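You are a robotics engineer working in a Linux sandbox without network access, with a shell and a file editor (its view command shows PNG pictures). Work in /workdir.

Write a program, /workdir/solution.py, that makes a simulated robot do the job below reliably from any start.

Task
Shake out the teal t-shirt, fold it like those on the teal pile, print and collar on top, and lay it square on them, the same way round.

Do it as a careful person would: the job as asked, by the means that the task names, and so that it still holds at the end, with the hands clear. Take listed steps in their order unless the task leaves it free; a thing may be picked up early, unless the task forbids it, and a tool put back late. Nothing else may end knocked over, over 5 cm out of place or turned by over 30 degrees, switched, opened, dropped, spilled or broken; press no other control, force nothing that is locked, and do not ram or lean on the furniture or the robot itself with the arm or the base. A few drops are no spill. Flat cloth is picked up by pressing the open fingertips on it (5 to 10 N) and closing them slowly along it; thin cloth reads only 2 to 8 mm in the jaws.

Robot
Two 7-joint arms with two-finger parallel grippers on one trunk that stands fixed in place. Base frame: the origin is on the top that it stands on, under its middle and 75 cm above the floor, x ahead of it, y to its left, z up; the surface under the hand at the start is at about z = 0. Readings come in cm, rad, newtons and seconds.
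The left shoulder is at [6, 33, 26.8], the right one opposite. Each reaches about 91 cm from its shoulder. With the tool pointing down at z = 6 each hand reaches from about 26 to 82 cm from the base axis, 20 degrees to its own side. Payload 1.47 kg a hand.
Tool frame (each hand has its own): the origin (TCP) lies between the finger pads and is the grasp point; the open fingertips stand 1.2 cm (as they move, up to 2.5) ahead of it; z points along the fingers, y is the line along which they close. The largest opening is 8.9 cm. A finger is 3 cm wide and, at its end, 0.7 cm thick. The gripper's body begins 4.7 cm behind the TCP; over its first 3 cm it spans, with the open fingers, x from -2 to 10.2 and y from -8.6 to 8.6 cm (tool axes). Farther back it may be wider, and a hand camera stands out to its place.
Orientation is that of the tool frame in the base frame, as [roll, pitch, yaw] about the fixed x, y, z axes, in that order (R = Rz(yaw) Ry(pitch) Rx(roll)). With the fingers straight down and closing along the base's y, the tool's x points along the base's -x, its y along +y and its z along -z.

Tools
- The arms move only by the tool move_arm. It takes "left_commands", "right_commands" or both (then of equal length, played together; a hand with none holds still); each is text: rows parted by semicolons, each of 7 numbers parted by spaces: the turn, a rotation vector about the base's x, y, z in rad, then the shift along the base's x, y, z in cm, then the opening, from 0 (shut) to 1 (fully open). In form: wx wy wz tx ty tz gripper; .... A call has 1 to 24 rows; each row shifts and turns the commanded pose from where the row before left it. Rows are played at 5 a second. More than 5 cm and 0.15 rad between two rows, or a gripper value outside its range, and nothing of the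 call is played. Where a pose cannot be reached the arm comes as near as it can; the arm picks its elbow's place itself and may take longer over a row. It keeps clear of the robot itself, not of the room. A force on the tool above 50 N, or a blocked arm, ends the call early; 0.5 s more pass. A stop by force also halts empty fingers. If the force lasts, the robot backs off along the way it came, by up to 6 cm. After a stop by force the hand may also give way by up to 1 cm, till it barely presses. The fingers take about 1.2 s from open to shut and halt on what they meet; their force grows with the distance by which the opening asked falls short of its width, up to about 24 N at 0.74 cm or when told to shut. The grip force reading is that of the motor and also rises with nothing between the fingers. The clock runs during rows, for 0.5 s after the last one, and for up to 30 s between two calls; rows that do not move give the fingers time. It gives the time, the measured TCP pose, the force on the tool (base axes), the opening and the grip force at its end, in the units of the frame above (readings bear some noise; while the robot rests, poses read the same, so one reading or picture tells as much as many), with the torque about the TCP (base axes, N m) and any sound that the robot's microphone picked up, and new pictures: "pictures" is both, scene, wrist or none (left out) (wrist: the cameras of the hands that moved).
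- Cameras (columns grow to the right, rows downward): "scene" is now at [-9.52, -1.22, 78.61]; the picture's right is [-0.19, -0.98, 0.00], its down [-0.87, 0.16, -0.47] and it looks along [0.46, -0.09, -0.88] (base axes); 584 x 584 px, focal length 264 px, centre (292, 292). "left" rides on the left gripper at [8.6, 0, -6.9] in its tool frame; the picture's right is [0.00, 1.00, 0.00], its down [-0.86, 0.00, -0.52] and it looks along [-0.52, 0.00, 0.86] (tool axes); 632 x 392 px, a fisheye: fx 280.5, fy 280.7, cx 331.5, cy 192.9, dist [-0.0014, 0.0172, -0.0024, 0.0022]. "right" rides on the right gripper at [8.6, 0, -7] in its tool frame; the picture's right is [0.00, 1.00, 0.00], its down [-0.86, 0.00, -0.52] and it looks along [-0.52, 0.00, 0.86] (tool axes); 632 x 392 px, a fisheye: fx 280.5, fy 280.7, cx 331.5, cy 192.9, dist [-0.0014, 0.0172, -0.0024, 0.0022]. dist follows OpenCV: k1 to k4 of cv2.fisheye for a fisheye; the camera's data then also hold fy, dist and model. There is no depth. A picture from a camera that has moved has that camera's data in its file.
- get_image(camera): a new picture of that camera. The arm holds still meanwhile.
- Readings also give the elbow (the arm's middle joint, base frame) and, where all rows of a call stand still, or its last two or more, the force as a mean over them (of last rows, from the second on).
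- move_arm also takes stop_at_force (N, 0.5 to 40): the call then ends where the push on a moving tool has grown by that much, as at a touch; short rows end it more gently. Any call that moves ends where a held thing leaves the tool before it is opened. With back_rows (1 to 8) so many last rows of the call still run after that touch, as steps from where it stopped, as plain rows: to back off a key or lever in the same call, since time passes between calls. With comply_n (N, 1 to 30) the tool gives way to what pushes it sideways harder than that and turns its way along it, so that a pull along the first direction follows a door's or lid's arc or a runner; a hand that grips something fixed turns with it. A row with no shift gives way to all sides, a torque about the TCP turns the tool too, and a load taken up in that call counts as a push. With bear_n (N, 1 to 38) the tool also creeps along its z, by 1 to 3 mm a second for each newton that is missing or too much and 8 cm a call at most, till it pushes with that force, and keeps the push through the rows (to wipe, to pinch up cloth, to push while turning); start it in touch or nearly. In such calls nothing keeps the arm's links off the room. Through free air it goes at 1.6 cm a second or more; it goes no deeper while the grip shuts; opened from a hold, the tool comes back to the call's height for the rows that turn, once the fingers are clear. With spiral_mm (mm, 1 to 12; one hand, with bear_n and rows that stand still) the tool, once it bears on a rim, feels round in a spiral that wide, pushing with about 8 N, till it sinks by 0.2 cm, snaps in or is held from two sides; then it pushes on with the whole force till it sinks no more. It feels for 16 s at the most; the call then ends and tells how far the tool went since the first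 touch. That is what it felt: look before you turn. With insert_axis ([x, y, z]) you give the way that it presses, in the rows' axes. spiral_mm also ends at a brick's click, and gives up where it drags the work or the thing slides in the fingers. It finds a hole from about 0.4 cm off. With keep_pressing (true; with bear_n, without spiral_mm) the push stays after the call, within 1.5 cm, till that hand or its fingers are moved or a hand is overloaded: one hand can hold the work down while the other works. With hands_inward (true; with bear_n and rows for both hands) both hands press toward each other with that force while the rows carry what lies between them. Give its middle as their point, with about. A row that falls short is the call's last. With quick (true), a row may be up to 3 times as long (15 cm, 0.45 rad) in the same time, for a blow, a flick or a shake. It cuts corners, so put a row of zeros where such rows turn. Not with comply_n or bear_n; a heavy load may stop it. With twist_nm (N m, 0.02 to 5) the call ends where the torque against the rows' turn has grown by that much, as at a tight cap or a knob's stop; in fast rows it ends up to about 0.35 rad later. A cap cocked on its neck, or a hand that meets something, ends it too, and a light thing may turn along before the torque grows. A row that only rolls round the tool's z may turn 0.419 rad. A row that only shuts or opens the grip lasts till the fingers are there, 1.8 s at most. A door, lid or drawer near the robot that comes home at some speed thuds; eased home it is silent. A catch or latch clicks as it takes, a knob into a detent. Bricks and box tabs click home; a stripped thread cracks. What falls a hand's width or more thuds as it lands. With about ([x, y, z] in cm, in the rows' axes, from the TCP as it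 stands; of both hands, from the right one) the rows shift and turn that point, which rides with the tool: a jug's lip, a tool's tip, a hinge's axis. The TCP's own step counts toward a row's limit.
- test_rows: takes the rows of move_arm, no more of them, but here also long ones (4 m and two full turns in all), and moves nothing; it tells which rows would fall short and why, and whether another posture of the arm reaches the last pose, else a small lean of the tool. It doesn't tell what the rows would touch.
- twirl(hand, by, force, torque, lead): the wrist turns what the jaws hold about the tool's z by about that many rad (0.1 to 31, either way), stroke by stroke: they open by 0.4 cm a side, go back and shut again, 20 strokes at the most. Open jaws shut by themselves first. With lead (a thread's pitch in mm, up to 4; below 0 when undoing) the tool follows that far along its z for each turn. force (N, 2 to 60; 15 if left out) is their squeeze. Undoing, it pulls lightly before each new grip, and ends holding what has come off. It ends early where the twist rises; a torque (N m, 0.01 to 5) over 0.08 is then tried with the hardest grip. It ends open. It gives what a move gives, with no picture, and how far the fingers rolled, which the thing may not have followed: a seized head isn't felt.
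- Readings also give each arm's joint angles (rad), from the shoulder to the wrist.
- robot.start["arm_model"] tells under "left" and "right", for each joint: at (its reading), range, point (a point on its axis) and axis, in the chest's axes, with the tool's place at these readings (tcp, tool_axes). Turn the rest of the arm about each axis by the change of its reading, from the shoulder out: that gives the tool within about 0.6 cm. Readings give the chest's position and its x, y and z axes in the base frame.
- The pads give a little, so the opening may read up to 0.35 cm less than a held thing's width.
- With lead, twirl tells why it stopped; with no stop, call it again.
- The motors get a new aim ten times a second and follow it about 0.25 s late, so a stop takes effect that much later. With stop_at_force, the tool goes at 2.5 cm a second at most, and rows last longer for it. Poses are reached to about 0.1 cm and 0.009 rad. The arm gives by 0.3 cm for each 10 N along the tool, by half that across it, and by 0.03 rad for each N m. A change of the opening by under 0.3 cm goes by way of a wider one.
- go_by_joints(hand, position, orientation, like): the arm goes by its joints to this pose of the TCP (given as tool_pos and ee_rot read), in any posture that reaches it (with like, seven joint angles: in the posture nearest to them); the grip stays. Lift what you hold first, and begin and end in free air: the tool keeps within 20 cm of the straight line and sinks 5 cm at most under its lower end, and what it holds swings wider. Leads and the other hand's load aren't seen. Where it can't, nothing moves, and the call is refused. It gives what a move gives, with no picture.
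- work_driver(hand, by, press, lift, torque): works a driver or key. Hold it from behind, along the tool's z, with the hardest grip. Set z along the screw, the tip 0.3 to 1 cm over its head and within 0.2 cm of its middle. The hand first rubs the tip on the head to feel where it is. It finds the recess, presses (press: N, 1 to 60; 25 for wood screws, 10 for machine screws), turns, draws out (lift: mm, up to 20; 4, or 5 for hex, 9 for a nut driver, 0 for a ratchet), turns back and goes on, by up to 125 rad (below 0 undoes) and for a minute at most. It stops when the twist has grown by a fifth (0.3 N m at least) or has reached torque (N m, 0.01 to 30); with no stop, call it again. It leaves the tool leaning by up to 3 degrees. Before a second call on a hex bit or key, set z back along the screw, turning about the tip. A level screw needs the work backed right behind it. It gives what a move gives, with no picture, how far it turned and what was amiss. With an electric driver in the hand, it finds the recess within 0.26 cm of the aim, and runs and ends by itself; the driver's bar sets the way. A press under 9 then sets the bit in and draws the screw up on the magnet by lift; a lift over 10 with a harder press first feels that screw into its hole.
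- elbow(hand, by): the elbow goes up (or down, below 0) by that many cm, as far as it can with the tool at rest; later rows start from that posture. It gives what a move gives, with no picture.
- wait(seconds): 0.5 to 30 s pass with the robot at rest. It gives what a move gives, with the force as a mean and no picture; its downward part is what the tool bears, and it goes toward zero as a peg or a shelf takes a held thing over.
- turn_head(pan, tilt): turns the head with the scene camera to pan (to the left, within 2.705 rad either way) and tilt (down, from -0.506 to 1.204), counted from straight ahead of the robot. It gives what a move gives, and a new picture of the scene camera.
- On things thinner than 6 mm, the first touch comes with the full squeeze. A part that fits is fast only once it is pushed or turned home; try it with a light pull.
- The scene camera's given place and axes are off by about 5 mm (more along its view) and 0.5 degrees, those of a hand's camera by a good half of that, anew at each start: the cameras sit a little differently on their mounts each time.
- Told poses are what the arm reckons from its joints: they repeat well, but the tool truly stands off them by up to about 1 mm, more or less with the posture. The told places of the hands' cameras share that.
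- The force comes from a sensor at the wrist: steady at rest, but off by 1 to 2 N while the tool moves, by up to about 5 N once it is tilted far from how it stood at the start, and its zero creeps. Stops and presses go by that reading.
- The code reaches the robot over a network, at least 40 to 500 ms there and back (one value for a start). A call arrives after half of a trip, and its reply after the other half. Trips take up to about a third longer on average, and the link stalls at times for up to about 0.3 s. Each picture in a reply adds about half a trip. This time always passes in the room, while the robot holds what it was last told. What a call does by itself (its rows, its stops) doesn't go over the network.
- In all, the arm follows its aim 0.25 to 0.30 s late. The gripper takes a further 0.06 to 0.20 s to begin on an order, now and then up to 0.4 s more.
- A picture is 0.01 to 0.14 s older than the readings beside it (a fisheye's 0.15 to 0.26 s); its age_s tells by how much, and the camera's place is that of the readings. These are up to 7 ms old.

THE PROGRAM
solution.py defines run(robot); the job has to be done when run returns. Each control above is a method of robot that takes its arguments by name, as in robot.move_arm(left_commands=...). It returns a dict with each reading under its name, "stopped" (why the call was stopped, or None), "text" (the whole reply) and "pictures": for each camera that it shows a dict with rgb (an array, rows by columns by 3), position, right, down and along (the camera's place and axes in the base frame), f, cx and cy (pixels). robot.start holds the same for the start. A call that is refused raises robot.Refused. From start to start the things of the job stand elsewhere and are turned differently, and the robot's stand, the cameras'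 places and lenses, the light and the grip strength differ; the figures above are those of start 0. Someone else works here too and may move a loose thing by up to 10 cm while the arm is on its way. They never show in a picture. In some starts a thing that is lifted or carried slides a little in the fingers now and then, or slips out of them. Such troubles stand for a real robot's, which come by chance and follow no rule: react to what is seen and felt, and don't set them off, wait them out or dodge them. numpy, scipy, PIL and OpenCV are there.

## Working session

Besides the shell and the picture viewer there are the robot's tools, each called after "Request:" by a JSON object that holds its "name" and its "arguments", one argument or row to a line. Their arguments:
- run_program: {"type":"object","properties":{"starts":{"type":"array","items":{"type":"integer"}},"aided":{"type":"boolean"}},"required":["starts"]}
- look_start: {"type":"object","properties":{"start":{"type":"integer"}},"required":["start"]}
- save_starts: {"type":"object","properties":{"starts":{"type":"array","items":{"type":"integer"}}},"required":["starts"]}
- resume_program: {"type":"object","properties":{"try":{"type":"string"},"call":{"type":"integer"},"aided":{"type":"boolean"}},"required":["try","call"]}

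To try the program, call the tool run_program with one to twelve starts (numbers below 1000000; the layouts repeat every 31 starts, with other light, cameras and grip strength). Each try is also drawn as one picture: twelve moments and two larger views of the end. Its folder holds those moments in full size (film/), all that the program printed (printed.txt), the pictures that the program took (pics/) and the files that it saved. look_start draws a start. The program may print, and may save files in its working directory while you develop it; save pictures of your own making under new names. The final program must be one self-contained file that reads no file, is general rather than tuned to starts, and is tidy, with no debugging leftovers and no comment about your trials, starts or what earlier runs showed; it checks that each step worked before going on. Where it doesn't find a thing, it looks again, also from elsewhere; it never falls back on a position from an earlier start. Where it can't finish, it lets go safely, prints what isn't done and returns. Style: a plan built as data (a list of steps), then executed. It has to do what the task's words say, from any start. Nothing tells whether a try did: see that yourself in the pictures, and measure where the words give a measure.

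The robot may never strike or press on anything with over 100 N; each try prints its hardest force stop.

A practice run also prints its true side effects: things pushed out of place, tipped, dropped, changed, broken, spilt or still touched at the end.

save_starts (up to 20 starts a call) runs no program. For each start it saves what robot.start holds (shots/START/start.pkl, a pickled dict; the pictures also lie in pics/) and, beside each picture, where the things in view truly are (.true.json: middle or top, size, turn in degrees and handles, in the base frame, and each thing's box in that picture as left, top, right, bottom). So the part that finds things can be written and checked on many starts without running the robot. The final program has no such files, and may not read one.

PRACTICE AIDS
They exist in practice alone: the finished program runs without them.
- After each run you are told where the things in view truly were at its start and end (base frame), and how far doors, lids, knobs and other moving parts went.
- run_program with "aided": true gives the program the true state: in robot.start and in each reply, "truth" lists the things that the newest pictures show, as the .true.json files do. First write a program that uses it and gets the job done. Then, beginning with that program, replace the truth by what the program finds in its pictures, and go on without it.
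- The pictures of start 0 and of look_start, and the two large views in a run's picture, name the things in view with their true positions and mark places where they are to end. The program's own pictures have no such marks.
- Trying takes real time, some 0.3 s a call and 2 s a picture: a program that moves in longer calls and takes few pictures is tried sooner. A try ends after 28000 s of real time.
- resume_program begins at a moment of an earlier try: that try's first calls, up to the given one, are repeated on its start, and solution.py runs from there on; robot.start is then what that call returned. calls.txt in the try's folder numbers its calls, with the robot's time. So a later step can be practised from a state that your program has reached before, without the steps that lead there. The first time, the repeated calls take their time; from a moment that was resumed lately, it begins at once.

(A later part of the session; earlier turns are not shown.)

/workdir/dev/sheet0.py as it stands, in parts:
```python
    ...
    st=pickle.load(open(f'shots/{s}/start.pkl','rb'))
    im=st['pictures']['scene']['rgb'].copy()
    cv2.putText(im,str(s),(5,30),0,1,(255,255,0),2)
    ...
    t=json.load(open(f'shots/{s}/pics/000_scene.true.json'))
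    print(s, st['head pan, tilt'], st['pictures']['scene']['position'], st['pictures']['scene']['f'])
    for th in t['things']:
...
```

View /workdir/view/sheet0.jpg

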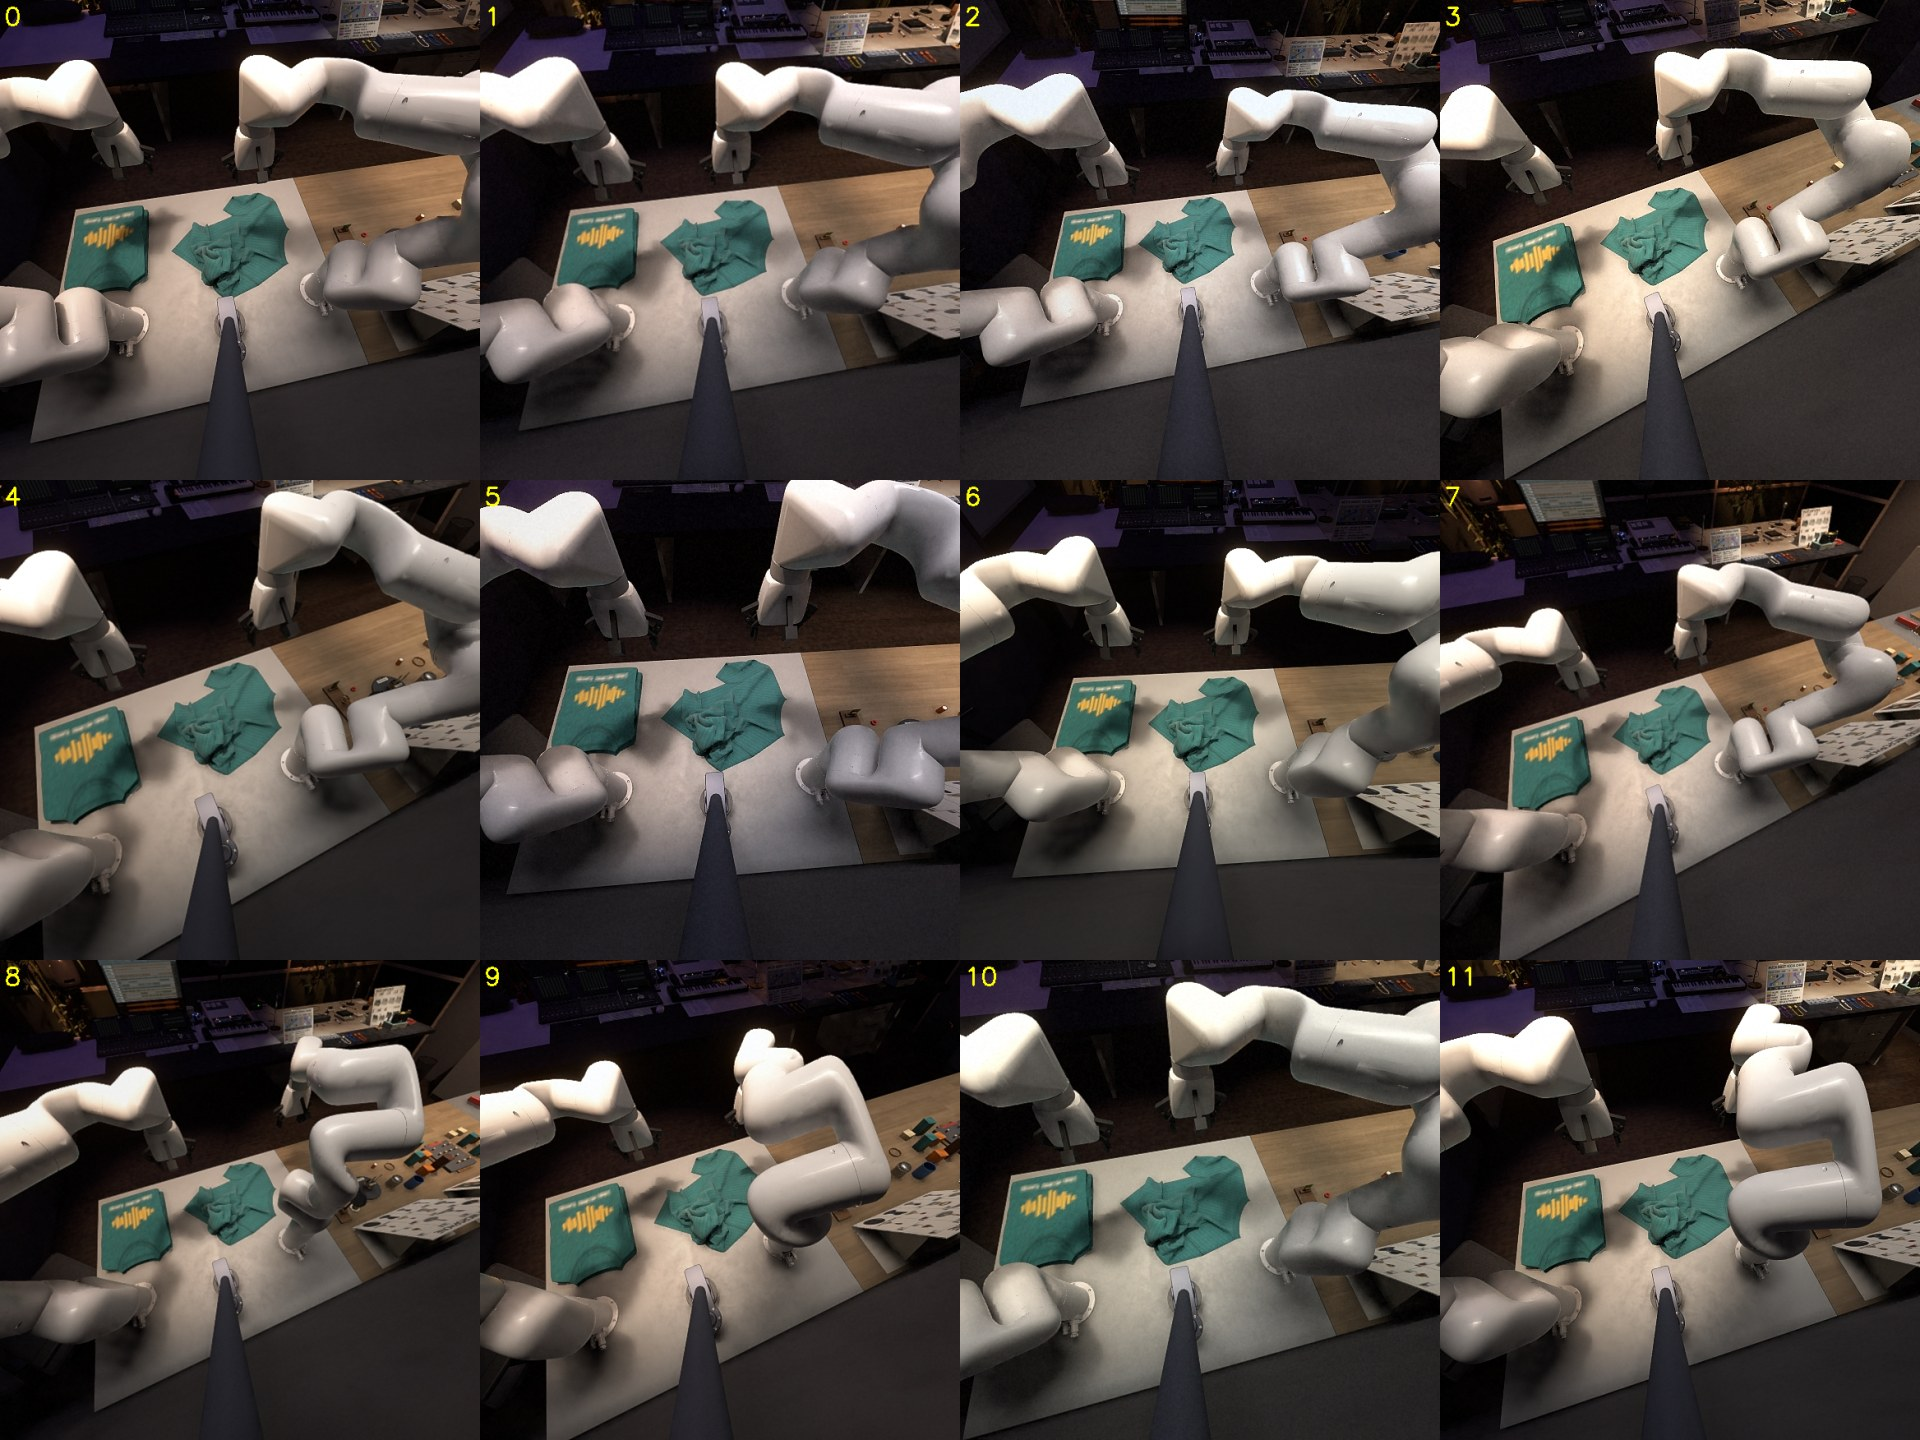

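```bash
cd /workdir; cat > dev/lib.py <<'E'
import math, time
import numpy as np, cv2
from scipy.spatial.transform import Rotation as Rot, Slerp
np.set_printoptions(precision=2, suppress=True, linewidth=160)
HANDS=('left','right')
DOWN=Rot.from_matrix([[-1,0,0],[0,1,0],[0,0,-1]])
def ori(yaw=0., tilt=0., tilt_dir=0.):
    """fingers down, turned by yaw (deg); fingers lean by tilt (deg) toward the compass direction tilt_dir"""
    a=math.radians(tilt_dir)
    ax=np.array([math.sin(a),-math.cos(a),0.])
    return Rot.from_rotvec(ax*math.radians(tilt))*Rot.from_euler('z',yaw,degrees=True)*DOWN
def project(pic,P):
    d=np.asarray(P,float)-np.asarray(pic['position'])
    x,y,z=d@np.asarray(pic['right']),d@np.asarray(pic['down']),d@np.asarray(pic['along'])
    if pic.get('model')=='fisheye':
        r=np.hypot(x,y)+1e-9; th=np.arctan2(r,z); k=pic['dist']; t2=th*th
        td=th*(1+t2*(k[0]+t2*(k[1]+t2*(k[2]+t2*k[3]))))
        return np.stack([pic['cx']+pic['f']*td*x/r,pic['cy']+pic['fy']*td*y/r],-1)
    z=np.maximum(z,1e-3)
    return np.stack([pic['cx']+pic['f']*x/z,pic['cy']+pic['f']*y/z],-1)
def ray(pic,uv):
    uv=np.asarray(uv,float)
    a=(uv[...,0]-pic['cx'])/pic['f']; b=(uv[...,1]-pic['cy'])/pic.get('fy',pic['f'])
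    if pic.get('model')=='fisheye':
        td=np.hypot(a,b)+1e-9; th=td.copy(); k=pic['dist']
        for _ in range(8):
            t2=th*th; th=td/(1+t2*(k[0]+t2*(k[1]+t2*(k[2]+t2*k[3]))))
        a,b,c=np.sin(th)*a/td,np.sin(th)*b/td,np.cos(th)
    else: c=np.ones_like(a)
    d=a[...,None]*np.asarray(pic['right'])+b[...,None]*np.asarray(pic['down'])+c[...,None]*np.asarray(pic['along'])
    return d/np.linalg.norm(d,axis=-1,keepdims=True)
def on_plane(pic,uv,z=0.):
    d=ray(pic,uv); o=np.asarray(pic['position'])
    return o+d*((z-o[2])/d[...,2])[...,None]
def topview(pic,z=0.,box=(-5,70,-65,65),res=6.,grid=False):
    x0,x1,y0,y1=box
    xs=x1-(np.arange(int((x1-x0)*res))+.5)/res; ys=y1-(np.arange(int((y1-y0)*res))+.5)/res
    X,Y=np.meshgrid(xs,ys,indexing='ij')
    uv=project(pic,np.stack([X,Y,np.full_like(X,z)],-1)).astype(np.float32)
    im=cv2.remap(pic['rgb'],uv[...,0],uv[...,1],cv2.INTER_CUBIC)
    if grid:
        ov=im.copy()
        for x in range(int(math.ceil(x0/10))*10,int(x1)+1,10):
            r=int((x1-x)*res); cv2.line(ov,(0,r),(im.shape[1],r),(255,255,0),1); cv2.putText(im,str(x),(2,r-2),0,.4,(255,255,0),1);cv2.putText(ov,str(x),(2,r-2),0,.4,(255,255,0),1)
        for y in range(int(math.ceil(y0/10))*10,int(y1)+1,10):
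            c=int((y1-y)*res); cv2.line(ov,(c,0),(c,im.shape[0]),(255,255,0),1); cv2.putText(im,str(y),(c+2,10),0,.4,(255,255,0),1);cv2.putText(ov,str(y),(c+2,10),0,.4,(255,255,0),1)
        im=cv2.addWeighted(im,.75,ov,.25,0)
    return im
class Rig:
    def __init__(s,robot):
        s.r=robot; s.last=robot.start; s.t0=time.time()
        s.grip={h:(1. if s.last[h+'_width']>8.5 else 0. if s.last[h+'_width']<1.5 else s.last[h+'_width']/8.9) for h in HANDS}
    def pos(s,h): return np.array(s.last[h+'_tool_pos'],float)
    def rot(s,h): return Rot.from_euler('xyz',s.last[h+'_ee_rot'])
    def say(s,tag):
        L=s.last
        print(f"[{L['time_s']:.1f}s real {time.time()-s.t0:.0f}] {tag}:",*[f"{h[0]} {s.pos(h)} w{L[h+'_width']:.2f} F{np.array(L[h+'_force'])}" for h in HANDS], 'STOP '+str(L['stopped']) if L.get('stopped') else '',flush=True)
    def play(s,paths,tag='',pictures='none',**kw):
        """paths: hand -> list of (pos, rot, grip) absolute, one per row"""
        n=len(next(iter(paths.values())))
        for k in range(0,n,24):
            args={}
            for h,path in paths.items():
                p,R=(s.pos(h),s.rot(h)) if k==0 else path[k-1][:2]
                rows=[]
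                for q,Q,g in path[k:k+24]:
                    w=(Q*R.inv()).as_rotvec(); d=np.asarray(q)-p
                    rows.append(' '.join(f'{v:.4f}' for v in (*w,*d,g))); p,R=np.asarray(q,float),Q; s.grip[h]=g
                args[h+'_commands']='; '.join(rows)
            s.last=s.r.move_arm(**args,pictures=pictures if k+24>=n else 'none',**kw)
            if s.last['stopped']: break
        s.say(tag)
        return s.last
    def go(s,tag='',step=4.5,turn=.13,n=None,**kw):
        """left=/right= (pos, rot, grip) or a list of them; None keeps the present value"""
        goals={h:kw.pop(h) for h in HANDS if h in kw}
        goals={h:(g if isinstance(g,list) else [g]) for h,g in goals.items() if g is not None}
        cur={h:(s.pos(h),s.rot(h),s.grip[h]) for h in goals}; paths={h:[] for h in goals}
        for i in range(max(len(g) for g in goals.values())):
            nxt={}
            for h,g in goals.items():
                w=tuple(g[min(i,len(g)-1)])+(None,None)
                nxt[h]=tuple(cur[h][j] if w[j] is None else (np.array(w[j],float) if j==0 else w[j]) for j in range(3))
            m=n or max(1,*[max(math.ceil(np.linalg.norm(nxt[h][0]-cur[h][0])/step),math.ceil((nxt[h][1]*cur[h][1].inv()).magnitude()/turn)) for h in goals])
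            for h in goals:
                (p,R,g),(q,Q,G)=cur[h],nxt[h]; w=(Q*R.inv()).as_rotvec()
                paths[h]+=[(p+(q-p)*t,Rot.from_rotvec(w*t)*R,g+(G-g)*t) for t in np.arange(1,m+1)/m]
            cur=nxt
        return s.play(paths,tag,**kw)
    def look(s,cam):
        return s.r.get_image(camera=cam)['pictures'][cam]
E
cat > dev/mk.sh <<'E'
#!/bin/bash
cd /workdir; cat dev/lib.py "$@" > solution.py; python3 -m py_compile solution.py
E
chmod +x dev/mk.sh
cat > dev/e1.py <<'E'
def run(robot):
    g=Rig(robot)
    print(robot.start.get('truth'))
    g.go('look1',left=([52,41,38],ori(0,31,180)),right=([30,-8,40],ori(0,31,180)),pictures='wrist')
    g.go('look2',left=([36,41,20],ori(0,31,180)),right=([30,-18,22],ori(0,31,180)),pictures='wrist')
    g.go('look3',left=([30,18,14],ori(90,15,90)),right=([30,-45,30],ori(0,31,180)),pictures='wrist')
    g.go('park',left=[([35,25,30],ori(0)),([35,60,35],ori(0))],right=([35,-60,35],ori(0)))
    r=robot.turn_head(pan=0,tilt=1.1)
    print(r['text'])
    print(robot.test_rows(right_commands='0 0 0 -20 40 -33 1')['text'])
E
dev/mk.sh dev/e1.py
```

```text
(no output)
```

Request:
{"name": "run_program", "arguments": {
  "starts": [0],
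  "aided": true
}}

```text
start 0: the program ran to its end; ended at 17 s after 6 calls; force stops 0; side effects: none; picture: runs/004_start0/film.png
truly, at the start (base frame, cm): teal t-shirt middle [28.2, -5.0, 2.1], its own corners (two of the hem, then the upper outer ends) [[20.6, -2.0, 0.2], [31.6, 18.3, 0.2], [49.4, -16.7, 1.8], [11.9, 2.9, 0.3]], the middle of its top edge [25.8, -26.5, 0.2], 40% lying open; folded teal t-shirt middle [36.6, 41.4, 2.9], turned 91.0 degrees; folded teal t-shirt middle [34.9, 40.9, 0.9], turned 89.0 degrees
truly, at the end (base frame, cm): teal t-shirt middle [28.2, -5.0, 2.1], its own corners (two of the hem, then the upper outer ends) [[20.6, -2.0, 0.2], [31.6, 18.3, 0.2], [49.4, -16.7, 1.8], [11.9, 2.9, 0.3]], the middle of its top edge [25.8, -26.5, 0.2], 40% lying open; circuit card middle [26.9, -51.5, 4.0], turned 90.0 degrees; pop screen middle [9.5, -51.5, 10.3], turned 90.0 degrees; microphone capsule middle [19.8, -51.5, 3.4], turned 90.0 degrees; rubber damper middle [24.0, -60.0, 0.5], turned 90.0 degrees; folded teal t-shirt middle [36.6, 41.4, 2.9], turned 91.0 degrees; folded teal t-shirt middle [34.9, 40.9, 0.9], turned 89.0 degrees; parts rack middle [17.0, -51.5, 2.2], turned 90.0 degrees; microphone chassis on its stand middle [17.0, -73.0, 5.6], turned 90.0 degrees; capsule deck middle [9.5, -60.0, 1.8], turned 90.0 degrees
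[{'name': 'teal t-shirt', 'centre': [28.2, -5.0, 2.1], 'corners': [[52.7, -23.7, 0.5], [31.6, 18.3, 0.2], [8.4, -0.9, 0.2], [32.3, -30.9, 0.2]], 'top_z': 11.7, 'own_corners': [[20.6, -2.0, 0.2], [31.6, 18.3, 0.2], [49.4, -16.7, 1.8], [11.9, 2.9, 0.3]], 'lies_open': 0.4, 'neck': [25.8, -26.5, 0.2]}, {'name': 'folded teal t-shirt', 'centre': [36.6, 41.4, 2.9], 'size': [28.6, 37.2, 2.0], 'yaw': 91.0, 'tilt': 0, 'foot_top_z': [2.0, 3.9]}, {'name': 'folded teal t-shirt', 'centre': [34.9, 40.9, 0.9], 'size': [28.6, 37.2, 2.0], 'yaw': 89.0, 'tilt': 0, 'foot_top_z': [-0.4, 2.2]}]
[3.1s real 4] look1: l [51.94 40.93 37.95] w8.88 F[-0.1  0.  -0.3] r [29.99 -7.95 40.05] w8.88 F[ 0.4  0.3 -0.2] 
[5.5s real 8] look2: l [35.96 40.97 20.05] w8.88 F[ 0.   0.  -0.4] r [ 29.93 -18.09  21.91] w8.88 F[ 0.3  0.1 -0.1] 
[9.3s real 12] look3: l [29.99 18.   13.95] w8.88 F[0.1 0.1 0. ] r [ 30.16 -44.97  30.12] w8.88 F[0.1 0.2 0.2] 
[14.8s real 16] park: l [35.05 60.2  34.91] w8.88 F[ 0.  -0.3 -0.2] r [ 34.98 -60.    35.  ] w8.88 F[0.4 0.  0.1] 
time_s: 16.3
left_tool_pos: [35.08, 60.16, 34.93]
left_ee_rot: [3.138, -0.004, 3.135]
left_force: [-0.1, -0.1, -0.1]
left_moment: [0.01, -0.02, 0.0]
left_width: 8.88
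left_gripper_force: 0.0
left_joint angles: [1.456, -1.522, -0.675, 1.82, -1.206, 2.414, -2.827]
left_elbow: [5.88, 62.21, 32.29]
right_tool_pos: [34.98, -60.0, 35.0]
right_ee_rot: [-3.14, 0.004, 3.14]
right_force: [0.4, 0.0, 0.0]
right_moment: [0.0, 0.07, 0.01]
right_width: 8.88
right_gripper_force: 0.1
right_joint angles: [1.112, -1.203, -0.901, 1.878, -0.956, 2.028, -3.014]
right_elbow: [-1.92, -58.28, 40.4]
chest position: [-0.0, 0.01, 26.79]
chest axes: [[1.0, 0.0, 0.0], [0.0, 1.0, 0.0], [0.0, 0.0, 1.0]]
head pan, tilt: [0.002, 1.098]
right hand would fall short: row 1 (row 1: the arm would meet the robot's body; short by 23.7 cm and 0.0 rad; another posture of the arm reaches the last pose)
```

```bash
cd /workdir; ls -R runs/004_start0; cat runs/004_start0/calls.txt | cut -c1-300; cat > dev/vw.py <<'E'
import sys,json,glob,os
sys.path.insert(0,'/workdir/dev')
from lib import *
def load(path):
    if not path.endswith('.png'): path+='.png'
    d=json.load(open(path[:-4]+'.json')); d={k:(np.array(v) if isinstance(v,list) else v) for k,v in d.items()}
    d['rgb']=cv2.imread(path)[...,::-1].copy(); return d
def bright(im,g=.7): return (255*(im/255.)**g).astype(np.uint8)
def save(name,im): cv2.imwrite('/workdir/view/'+name,np.ascontiguousarray(im[...,::-1]),[1,90] if name.endswith('jpg') else [])
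def grid(ims,cols):
    h=max(i.shape[0] for i in ims); w=max(i.shape[1] for i in ims)
    ims=[np.pad(i,((0,h-i.shape[0]),(0,w-i.shape[1]),(0,0))) for i in ims]
    while len(ims)%cols: ims.append(np.zeros_like(ims[0]))
    return np.vstack([np.hstack(ims[i:i+cols]) for i in range(0,len(ims),cols)])
def label(im,t):
    im=np.ascontiguousarray(im); cv2.putText(im,t,(4,im.shape[0]-6),0,.5,(0,0,0),3); cv2.putText(im,t,(4,im.shape[0]-6),0,.5,(255,255,0),1); return im
def rundir(n):
    return sorted(glob.glob(f'/workdir/runs/{int(n):03d}_*'))[0]
if __name__=='__main__':
    # vw.py RUN cols scale pattern...
    d=rundir(sys.argv[1]); cols=int(sys.argv[2]); sc=float(sys.argv[3]); ims=[]
    for pat in sys.argv[4:]:
        top=pat.startswith('T'); pat=pat.lstrip('T')
        for f in sorted(glob.glob(f'{d}/pics/{pat}*.png') if not pat.startswith('F') else glob.glob(f'{d}/film/{pat[1:]}*')):
            if pat.startswith('F'): im=cv2.imread(f)[...,::-1]
            else:
                p=load(f); im=topview(p,0.5,grid=True) if top else p['rgb']
            ims.append(label(cv2.resize(bright(im),None,fx=sc,fy=sc,interpolation=cv2.INTER_AREA if sc<1 else cv2.INTER_CUBIC),os.path.basename(f)[:-4]))
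    save('v.jpg',grid(ims,cols))
E
python3 dev/vw.py 4 2 1 '*left' '*right'
```

```text
runs/004_start0:
calls.txt
film
film.png
pics
printed.txt
solution.py

runs/004_start0/film:
00_0s.png
01_0s.png
02_5s.png
03_5s.png
04_5s.png
05_15s.png
06_15s.png
07_16s.png
08_16s.png
09_16s.png
10_17s.png
11_17s.png

runs/004_start0/pics:
000_left.json
000_left.png
000_right.json
000_right.png
000_scene.json
000_scene.png
001_left.json
001_left.png
001_right.json
001_right.png
002_left.json
002_left.png
002_right.json
002_right.png
004_left.json
004_left.png
004_right.json
004_right.png
007_scene.json
007_scene.png
1 3.1 s move_arm
2 5.5 s move_arm
3 9.3 s move_arm
4 14.8 s move_arm
5 16.3 s turn_head
6 16.7 s test_rows
```

View /workdir/view/v.jpg

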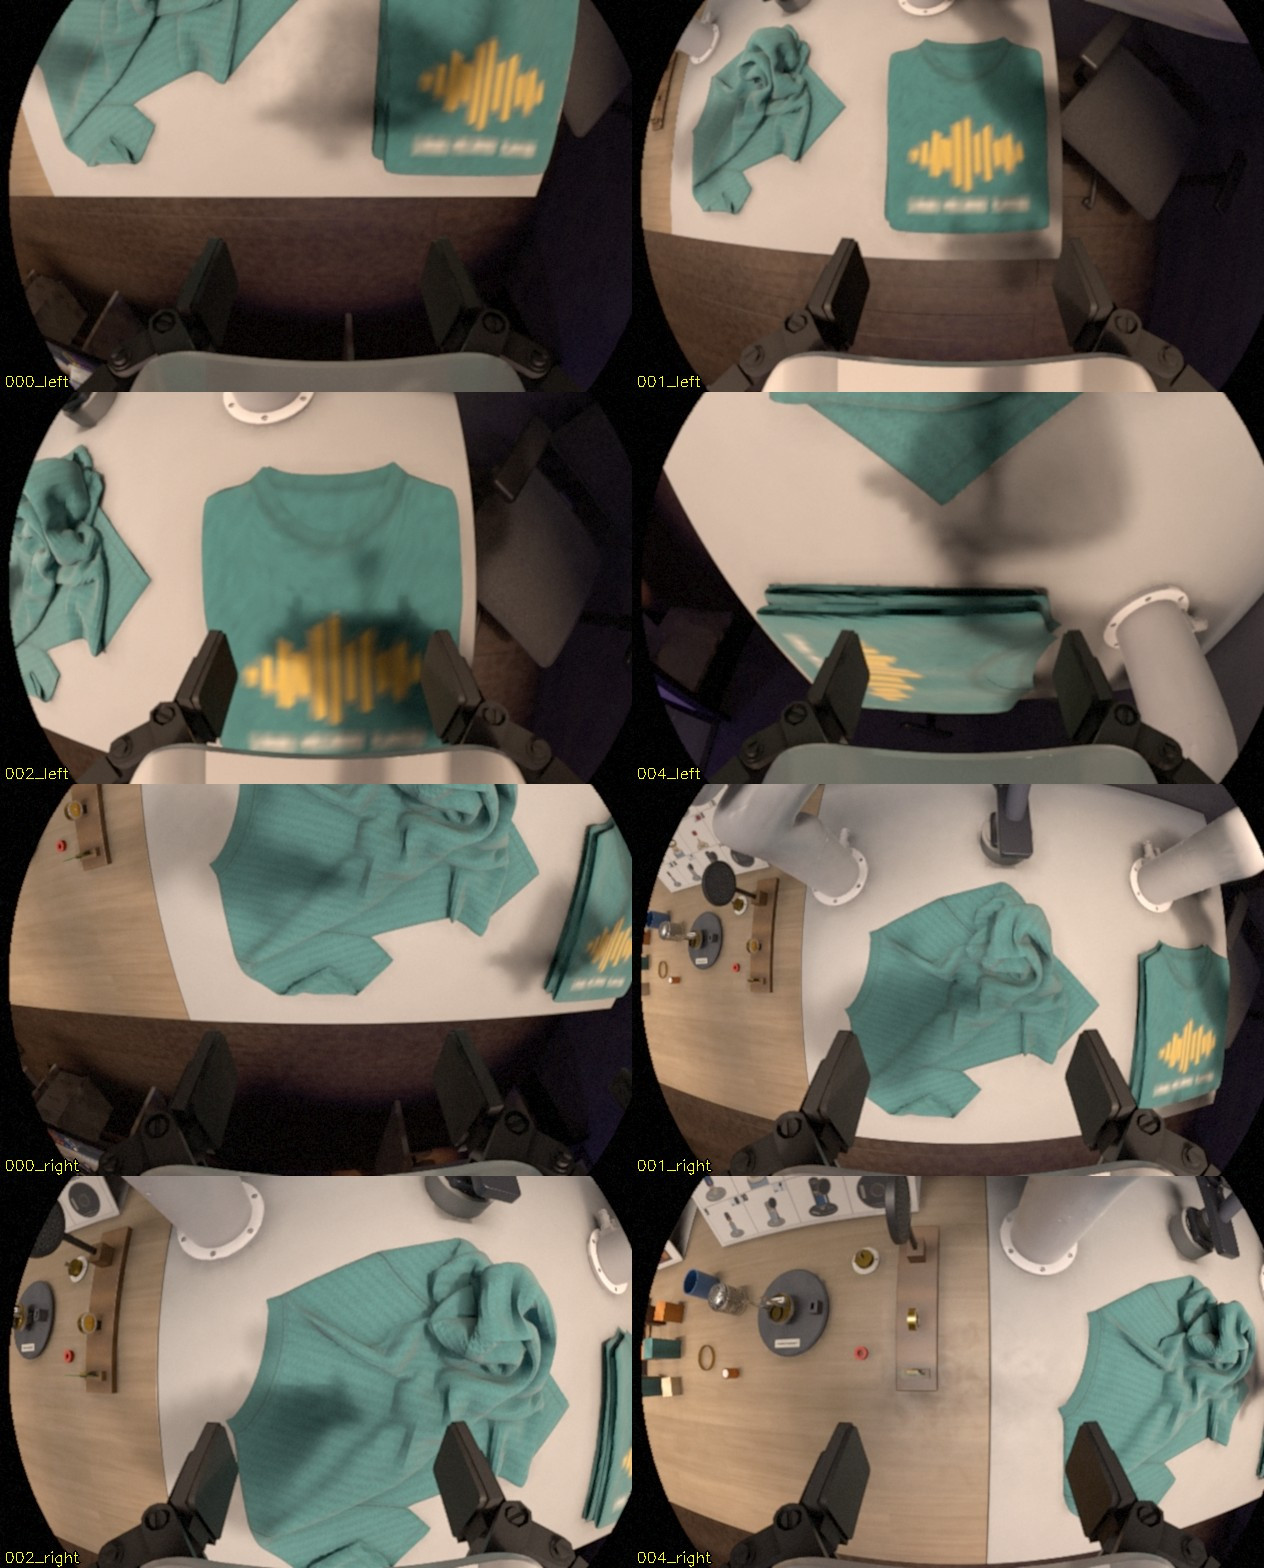

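View /workdir/runs/004_start0/film.png

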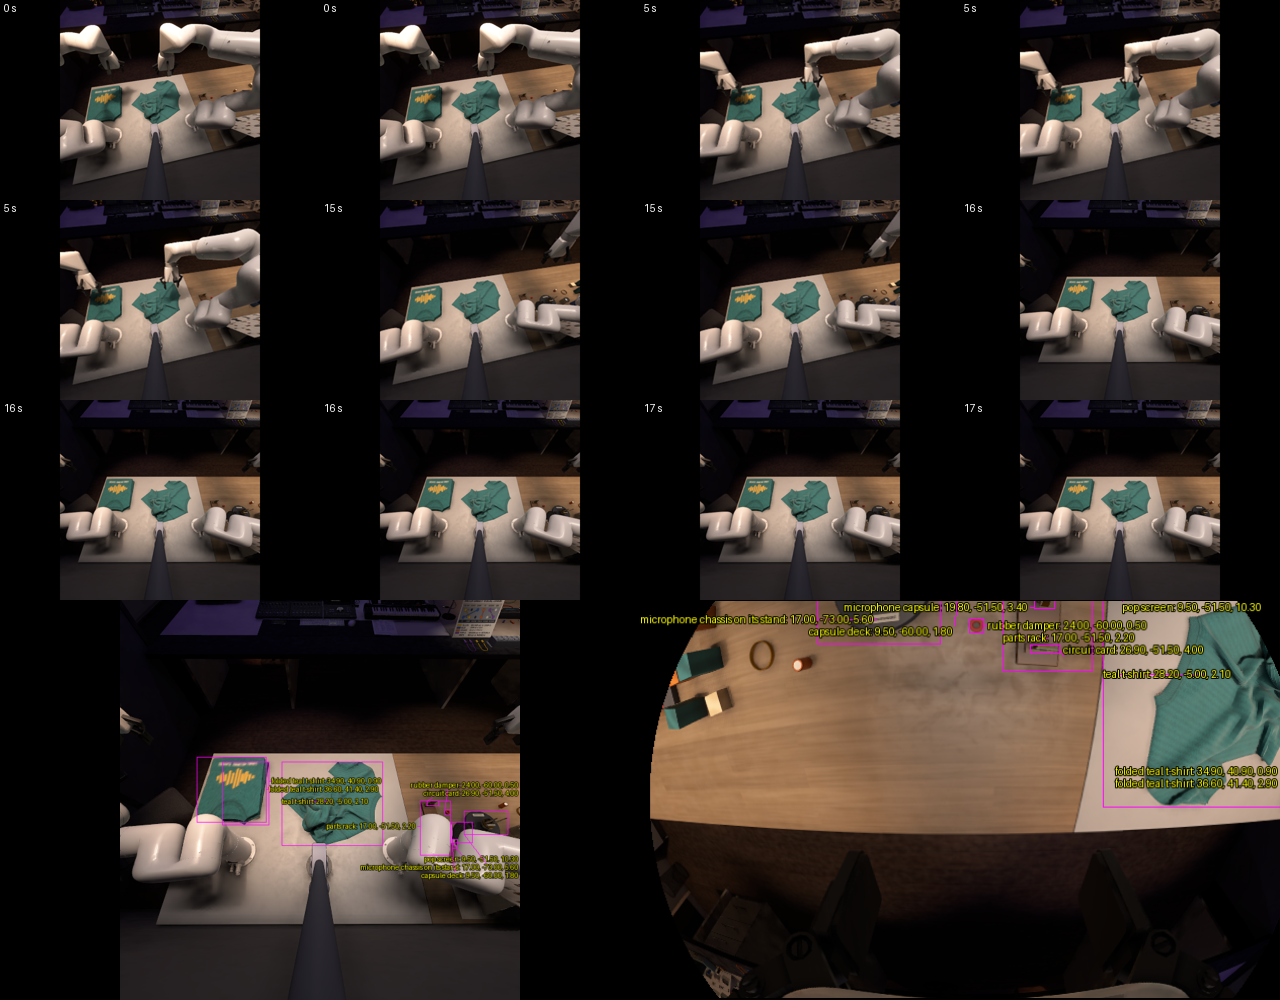

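```bash
cd /workdir; cat > dev/t.py <<'E'
from vw import *
d=rundir(4)
a=topview(load(d+'/pics/002_right'),0.6,box=(0,62,-42,25),res=11,grid=True)
b=topview(load(d+'/pics/001_left'),3.9,box=(0,62,15,65),res=11,grid=True)
c=topview(load(d+'/pics/007_scene'),0.,box=(-30,65,-85,65),res=6,grid=True)
save('v.jpg',bright(grid([np.hstack([b,a]),c],1)))
E
cd dev; python3 t.py
```

```text
(no output)
```

View /workdir/view/v.jpg

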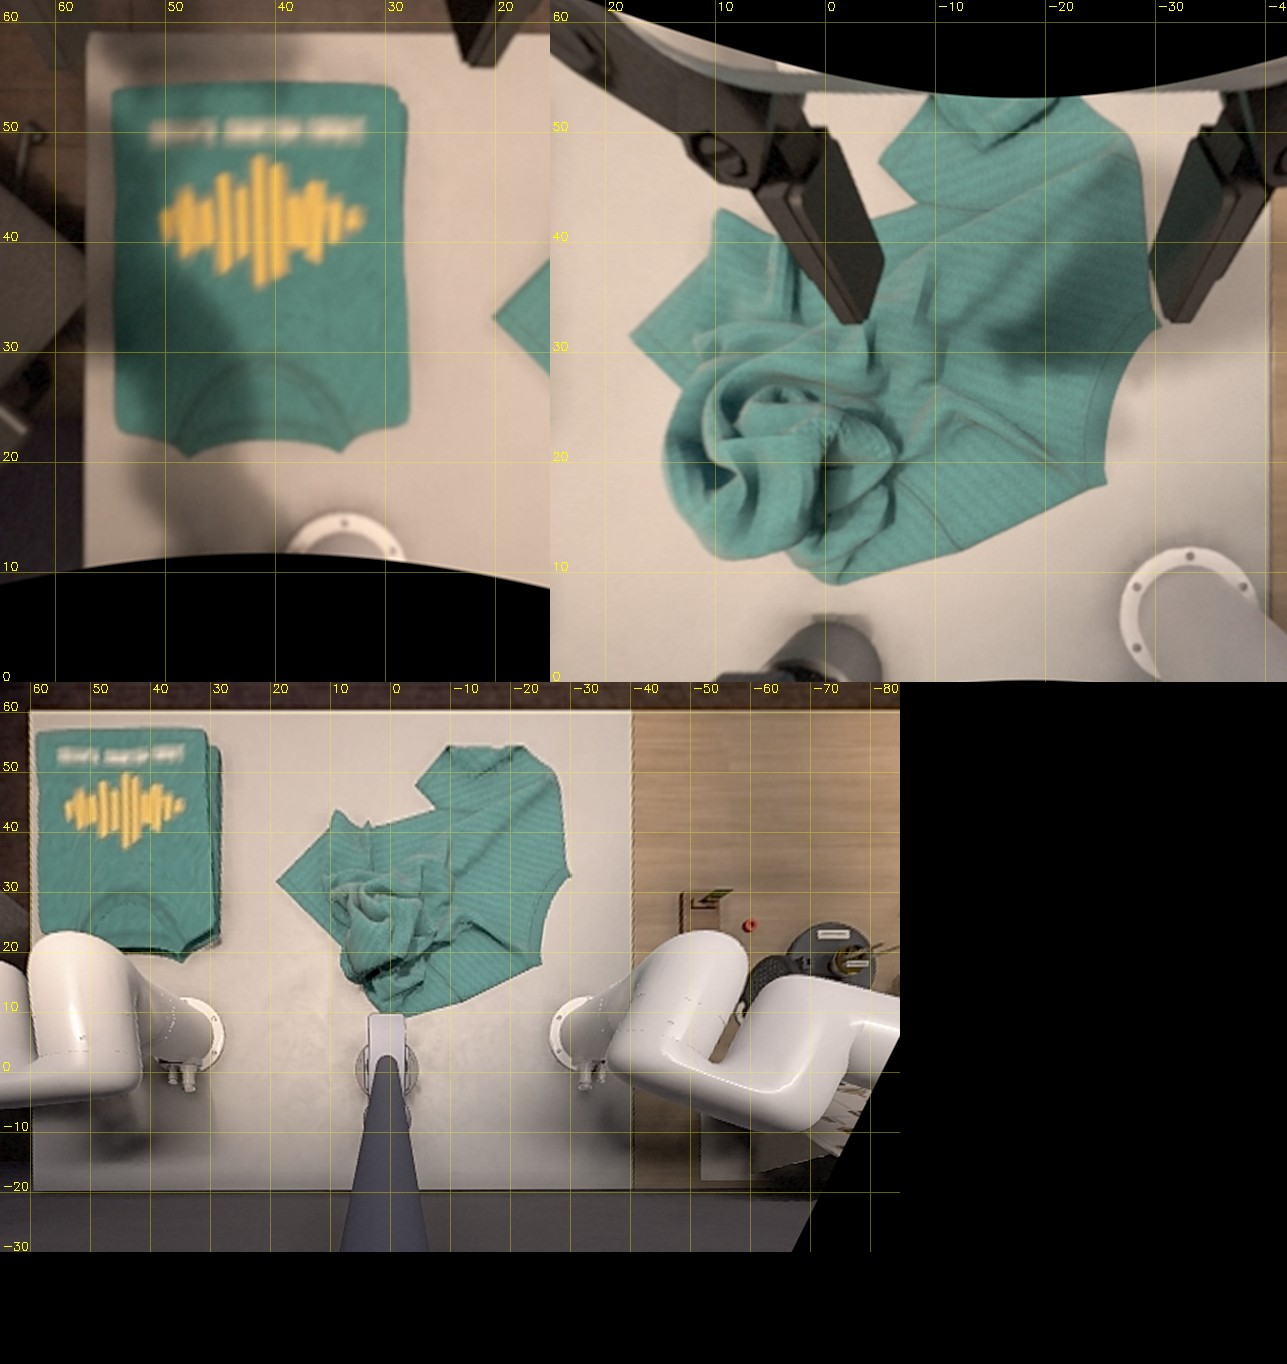

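```bash
cd /workdir; cat >> dev/lib.py <<'E'
    def test(s,**goals):
        args={}
        for h,path in goals.items():
            p,R=s.pos(h),s.rot(h); rows=[]
            for q,Q in path:
                w=(Q*R.inv()).as_rotvec(); d=np.asarray(q)-p
                rows.append(' '.join(f'{v:.4f}' for v in (*w,*d,s.grip[h]))); p,R=np.asarray(q,float),Q
            args[h+'_commands']='; '.join(rows)
        return s.r.test_rows(**args)
    def touch(s,hands,force=4.,depth=4.,**kw):
        for h in hands:
            s.go('touch',step=.5,stop_at_force=force,**{h:(s.pos(h)-[0,0,depth],)},**kw)
    def pinch(s,hands,bear=7.,rows=10,pictures='none'):
        paths={h:[(s.pos(h),s.rot(h),s.grip[h]*k) for k in [1,1,1]+list(np.linspace(1,0,rows+1)[1:])+[0,0]] for h in hands}
        s.play(paths,'pinch',bear_n=bear,pictures=pictures)
E
cat > dev/e2.py <<'E'
def run(robot):
    g=Rig(robot)
    g.go('ready',left=([40,35,25],ori(90)),right=([40,-35,25],ori(-90)))
    for h,yaw in (('right',-90),('left',90)):
        print(h); t=time.time()
        ys=list(range(55,-56,-10))
        print('    ',*[f'{y:5d}' for y in ys])
        for x in (60,50,40,30,24,20,16):
            row=[]
            for y in ys:
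                o='left' if h=='right' else 'right'
                sg=1 if o=='left' else -1
                park=[([45,sg*65,30],g.rot(o))]*4
                r=g.test(**{h:[([40,-sg*35,25],ori(yaw)),([max(x,30),y,20],ori(yaw)),([x,y,12],ori(yaw)),([x,y,2],ori(yaw))],o:park})
                tx=r['text']
                if x==16 and y in(-25,-55,5): print(repr(tx))
                import re
                m=re.findall(r'short by ([\d.]+) cm',tx)
                row.append('   ok' if 'would fall short' not in tx else ('B' if 'meet' in tx else ' ')+f'{float(m[-1]) if m else -1:4.0f}')
            print(f'{x:4d}',*row)
        print('real',time.time()-t)
    R=ori(-100)
    g.go('above',right=[([44,-26,15],R,.45),([44,-26,4],R,.45)],pictures='wrist')
    g.touch(['right'],pictures='wrist')
    g.pinch(['right'],pictures='wrist')
    g.go('lift',right=([44,-26,8],),pictures='both',step=2)
    g.go('pull',right=([55,-22,6],),pictures='both',step=2)
    print(g.last.get('truth')[0])
E
dev/mk.sh dev/e2.py
```

```text
(no output)
```

Request:
{"name": "run_program", "arguments": {
  "starts": [0],
  "aided": true
}}

```text
start 0: the program ran to its end; ended at 70 s after 174 calls; force stops 0; side effects: studio tee is still touched; picture: runs/005_start0/film.png
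truly, at the start (base frame, cm): teal t-shirt middle [28.2, -5.0, 2.1], its own corners (two of the hem, then the upper outer ends) [[20.6, -2.0, 0.2], [31.6, 18.3, 0.2], [49.4, -16.7, 1.8], [11.9, 2.9, 0.3]], the middle of its top edge [25.8, -26.5, 0.2], 40% lying open; folded teal t-shirt middle [36.6, 41.4, 2.9], turned 91.0 degrees; folded teal t-shirt middle [34.9, 40.9, 0.9], turned 89.0 degrees
truly, at the end (base frame, cm): teal t-shirt middle [32.5, -5.9, 2.1], its own corners (two of the hem, then the upper outer ends) [[22.4, -3.4, 0.1], [31.4, 18.1, 0.2], [61.2, -17.6, -0.2], [10.8, -3.0, 0.1]], the middle of its top edge [39.0, -25.5, 0.2], 39% lying open; folded teal t-shirt middle [36.6, 41.4, 2.9], turned 91.0 degrees; folded teal t-shirt middle [34.9, 40.9, 0.9], turned 89.0 degrees
 24    13     2    ok    ok    ok    ok    ok     4 B   2    ok    ok
'every row is in reach'
'right hand would fall short: row 4 (row 4: joint 2, 4 at its end (1 is at the shoulder); short by 9.1 cm and 0.0 rad; another posture of the arm reaches the last pose)'
'every row is in reach'
  16    24    13     2 B   2    ok    ok    ok    ok     9 B   6     6    ok
real 52.48795008659363
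left
        55    45    35    25    15     5    -5   -15   -25   -35   -45   -55
  60    ok    ok    ok    ok    ok    ok    ok     3    11    19    28    37
  50    ok    ok    ok    ok    ok    ok    ok    ok     4    13    22    32
  40    ok    ok    ok    ok    ok    ok    ok    ok    ok     7    17    28
  30    ok    ok    ok    ok    ok    ok    ok    ok    ok     3    13    24
  24    ok    ok    ok    ok    ok    ok    ok    ok    ok     3    13    24
  20    ok    ok B   2     4    ok    ok    ok    ok    ok     3    13    24
'every row is in reach'
'left hand would fall short: row 3, 4 (row 3: the arm would meet the other arm; short by 1.4 cm and 0.0 rad; no clear posture reaches the last pose from here; it does with the tool turned by [-0.262, 0.0, 0.0] rad about the base axes)'
'left hand would fall short: row 2, 3, 4 (row 2: the arm is stretched; short by 24.0 cm and 0.0 rad; no clear posture reaches the last pose from here)'
  16    ok     5 B   6     9    ok    ok    ok    ok B   1     3    13    24
real 49.923238039016724
[53.7s real 111] above: l [39.9  34.97 24.89] w8.88 F[-0.1  0.2 -0.2] r [ 44.   -26.07   3.95] w4.00 F[0.4 0.5 0.5] 
[55.6s real 124] touch: l [39.9  34.98 24.89] w8.88 F[-0.1  0.  -0.2] r [ 44.03 -25.93   2.79] w4.00 F[0.2 0.1 2.6] STOP stopped in row 5 (right hand): the force on the tool changed by as much as was asked; the commanded pose now lies on the row's line, as far along as the tool got
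[65.7s real 211] pinch: l [39.9  34.98 24.89] w8.88 F[-0.1 -0.1 -0.4] r [ 44.19 -26.     2.79] w0.48 F[ 0.3 -0.6  6.9] 
[67.5s real 232] lift: l [39.9  34.98 24.89] w8.88 F[ 0.   0.  -0.3] r [ 43.8  -26.01   7.71] w0.43 F[0.1 0.6 0. ] 
[69.9s real 260] pull: l [39.9  34.98 24.89] w8.88 F[-0.2  0.1 -0.2] r [ 54.97 -22.01   6.  ] w0.43 F[0.  0.4 0. ] 
{'name': 'teal t-shirt', 'centre': [32.5, -5.9, 2.1], 'corners': [[62.2, -15.3, -0.8], [31.4, 18.1, 0.2], [10.8, -3.0, 0.1], [46.5, -28.8, 0.2]], 'top_z': 10.3, 'own_corners': [[22.4, -3.4, 0.1], [31.4, 18.1, 0.2], [61.2, -17.6, -0.2], [10.8, -3.0, 0.1]], 'lies_open': 0.39, 'neck': [39.0, -25.5, 0.2]}
```

```bash
cd /workdir; head -16 runs/005_start0/printed.txt | cut -c1-200; ls runs/005_start0/pics | grep png; python3 dev/vw.py 5 3 0.8 '1*right' 'T1*scene'
```

```text
[3.5s real 3] ready: l [39.88 34.99 24.87] w8.88 F[ 0.   0.  -0.2] r [ 39.98 -35.03  24.97] w8.88 F[0.1 0.  0.1] 
right
        55    45    35    25    15     5    -5   -15   -25   -35   -45   -55
  60    37    28    19    11     3    ok    ok    ok    ok    ok    ok    ok
  50    32    22    13     3    ok    ok    ok    ok    ok    ok    ok    ok
  40    27    17     7    ok    ok    ok    ok    ok    ok    ok    ok    ok
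  30    24    13     2    ok    ok    ok    ok    ok    ok    ok    ok    ok
  24    24    13     2    ok    ok    ok    ok    ok    ok    ok    ok    ok
  20    24    13     2    ok    ok    ok    ok    ok     4 B   2    ok    ok
'every row is in reach'
'right hand would fall short: row 4 (row 4: joint 2, 4 at its end (1 is at the shoulder); short by 9.1 cm and 0.0 rad; another posture of the arm reaches the last pose)'
'every row is in reach'
  16    24    13     2 B   2    ok    ok    ok    ok     9 B   6     6    ok
real 52.48795008659363
left
        55    45    35    25    15     5    -5   -15   -25   -35   -45   -55
000_left.png
000_right.png
000_scene.png
179_right.png
181_right.png
182_right.png
184_right.png
184_scene.png
185_right.png
185_scene.png
```

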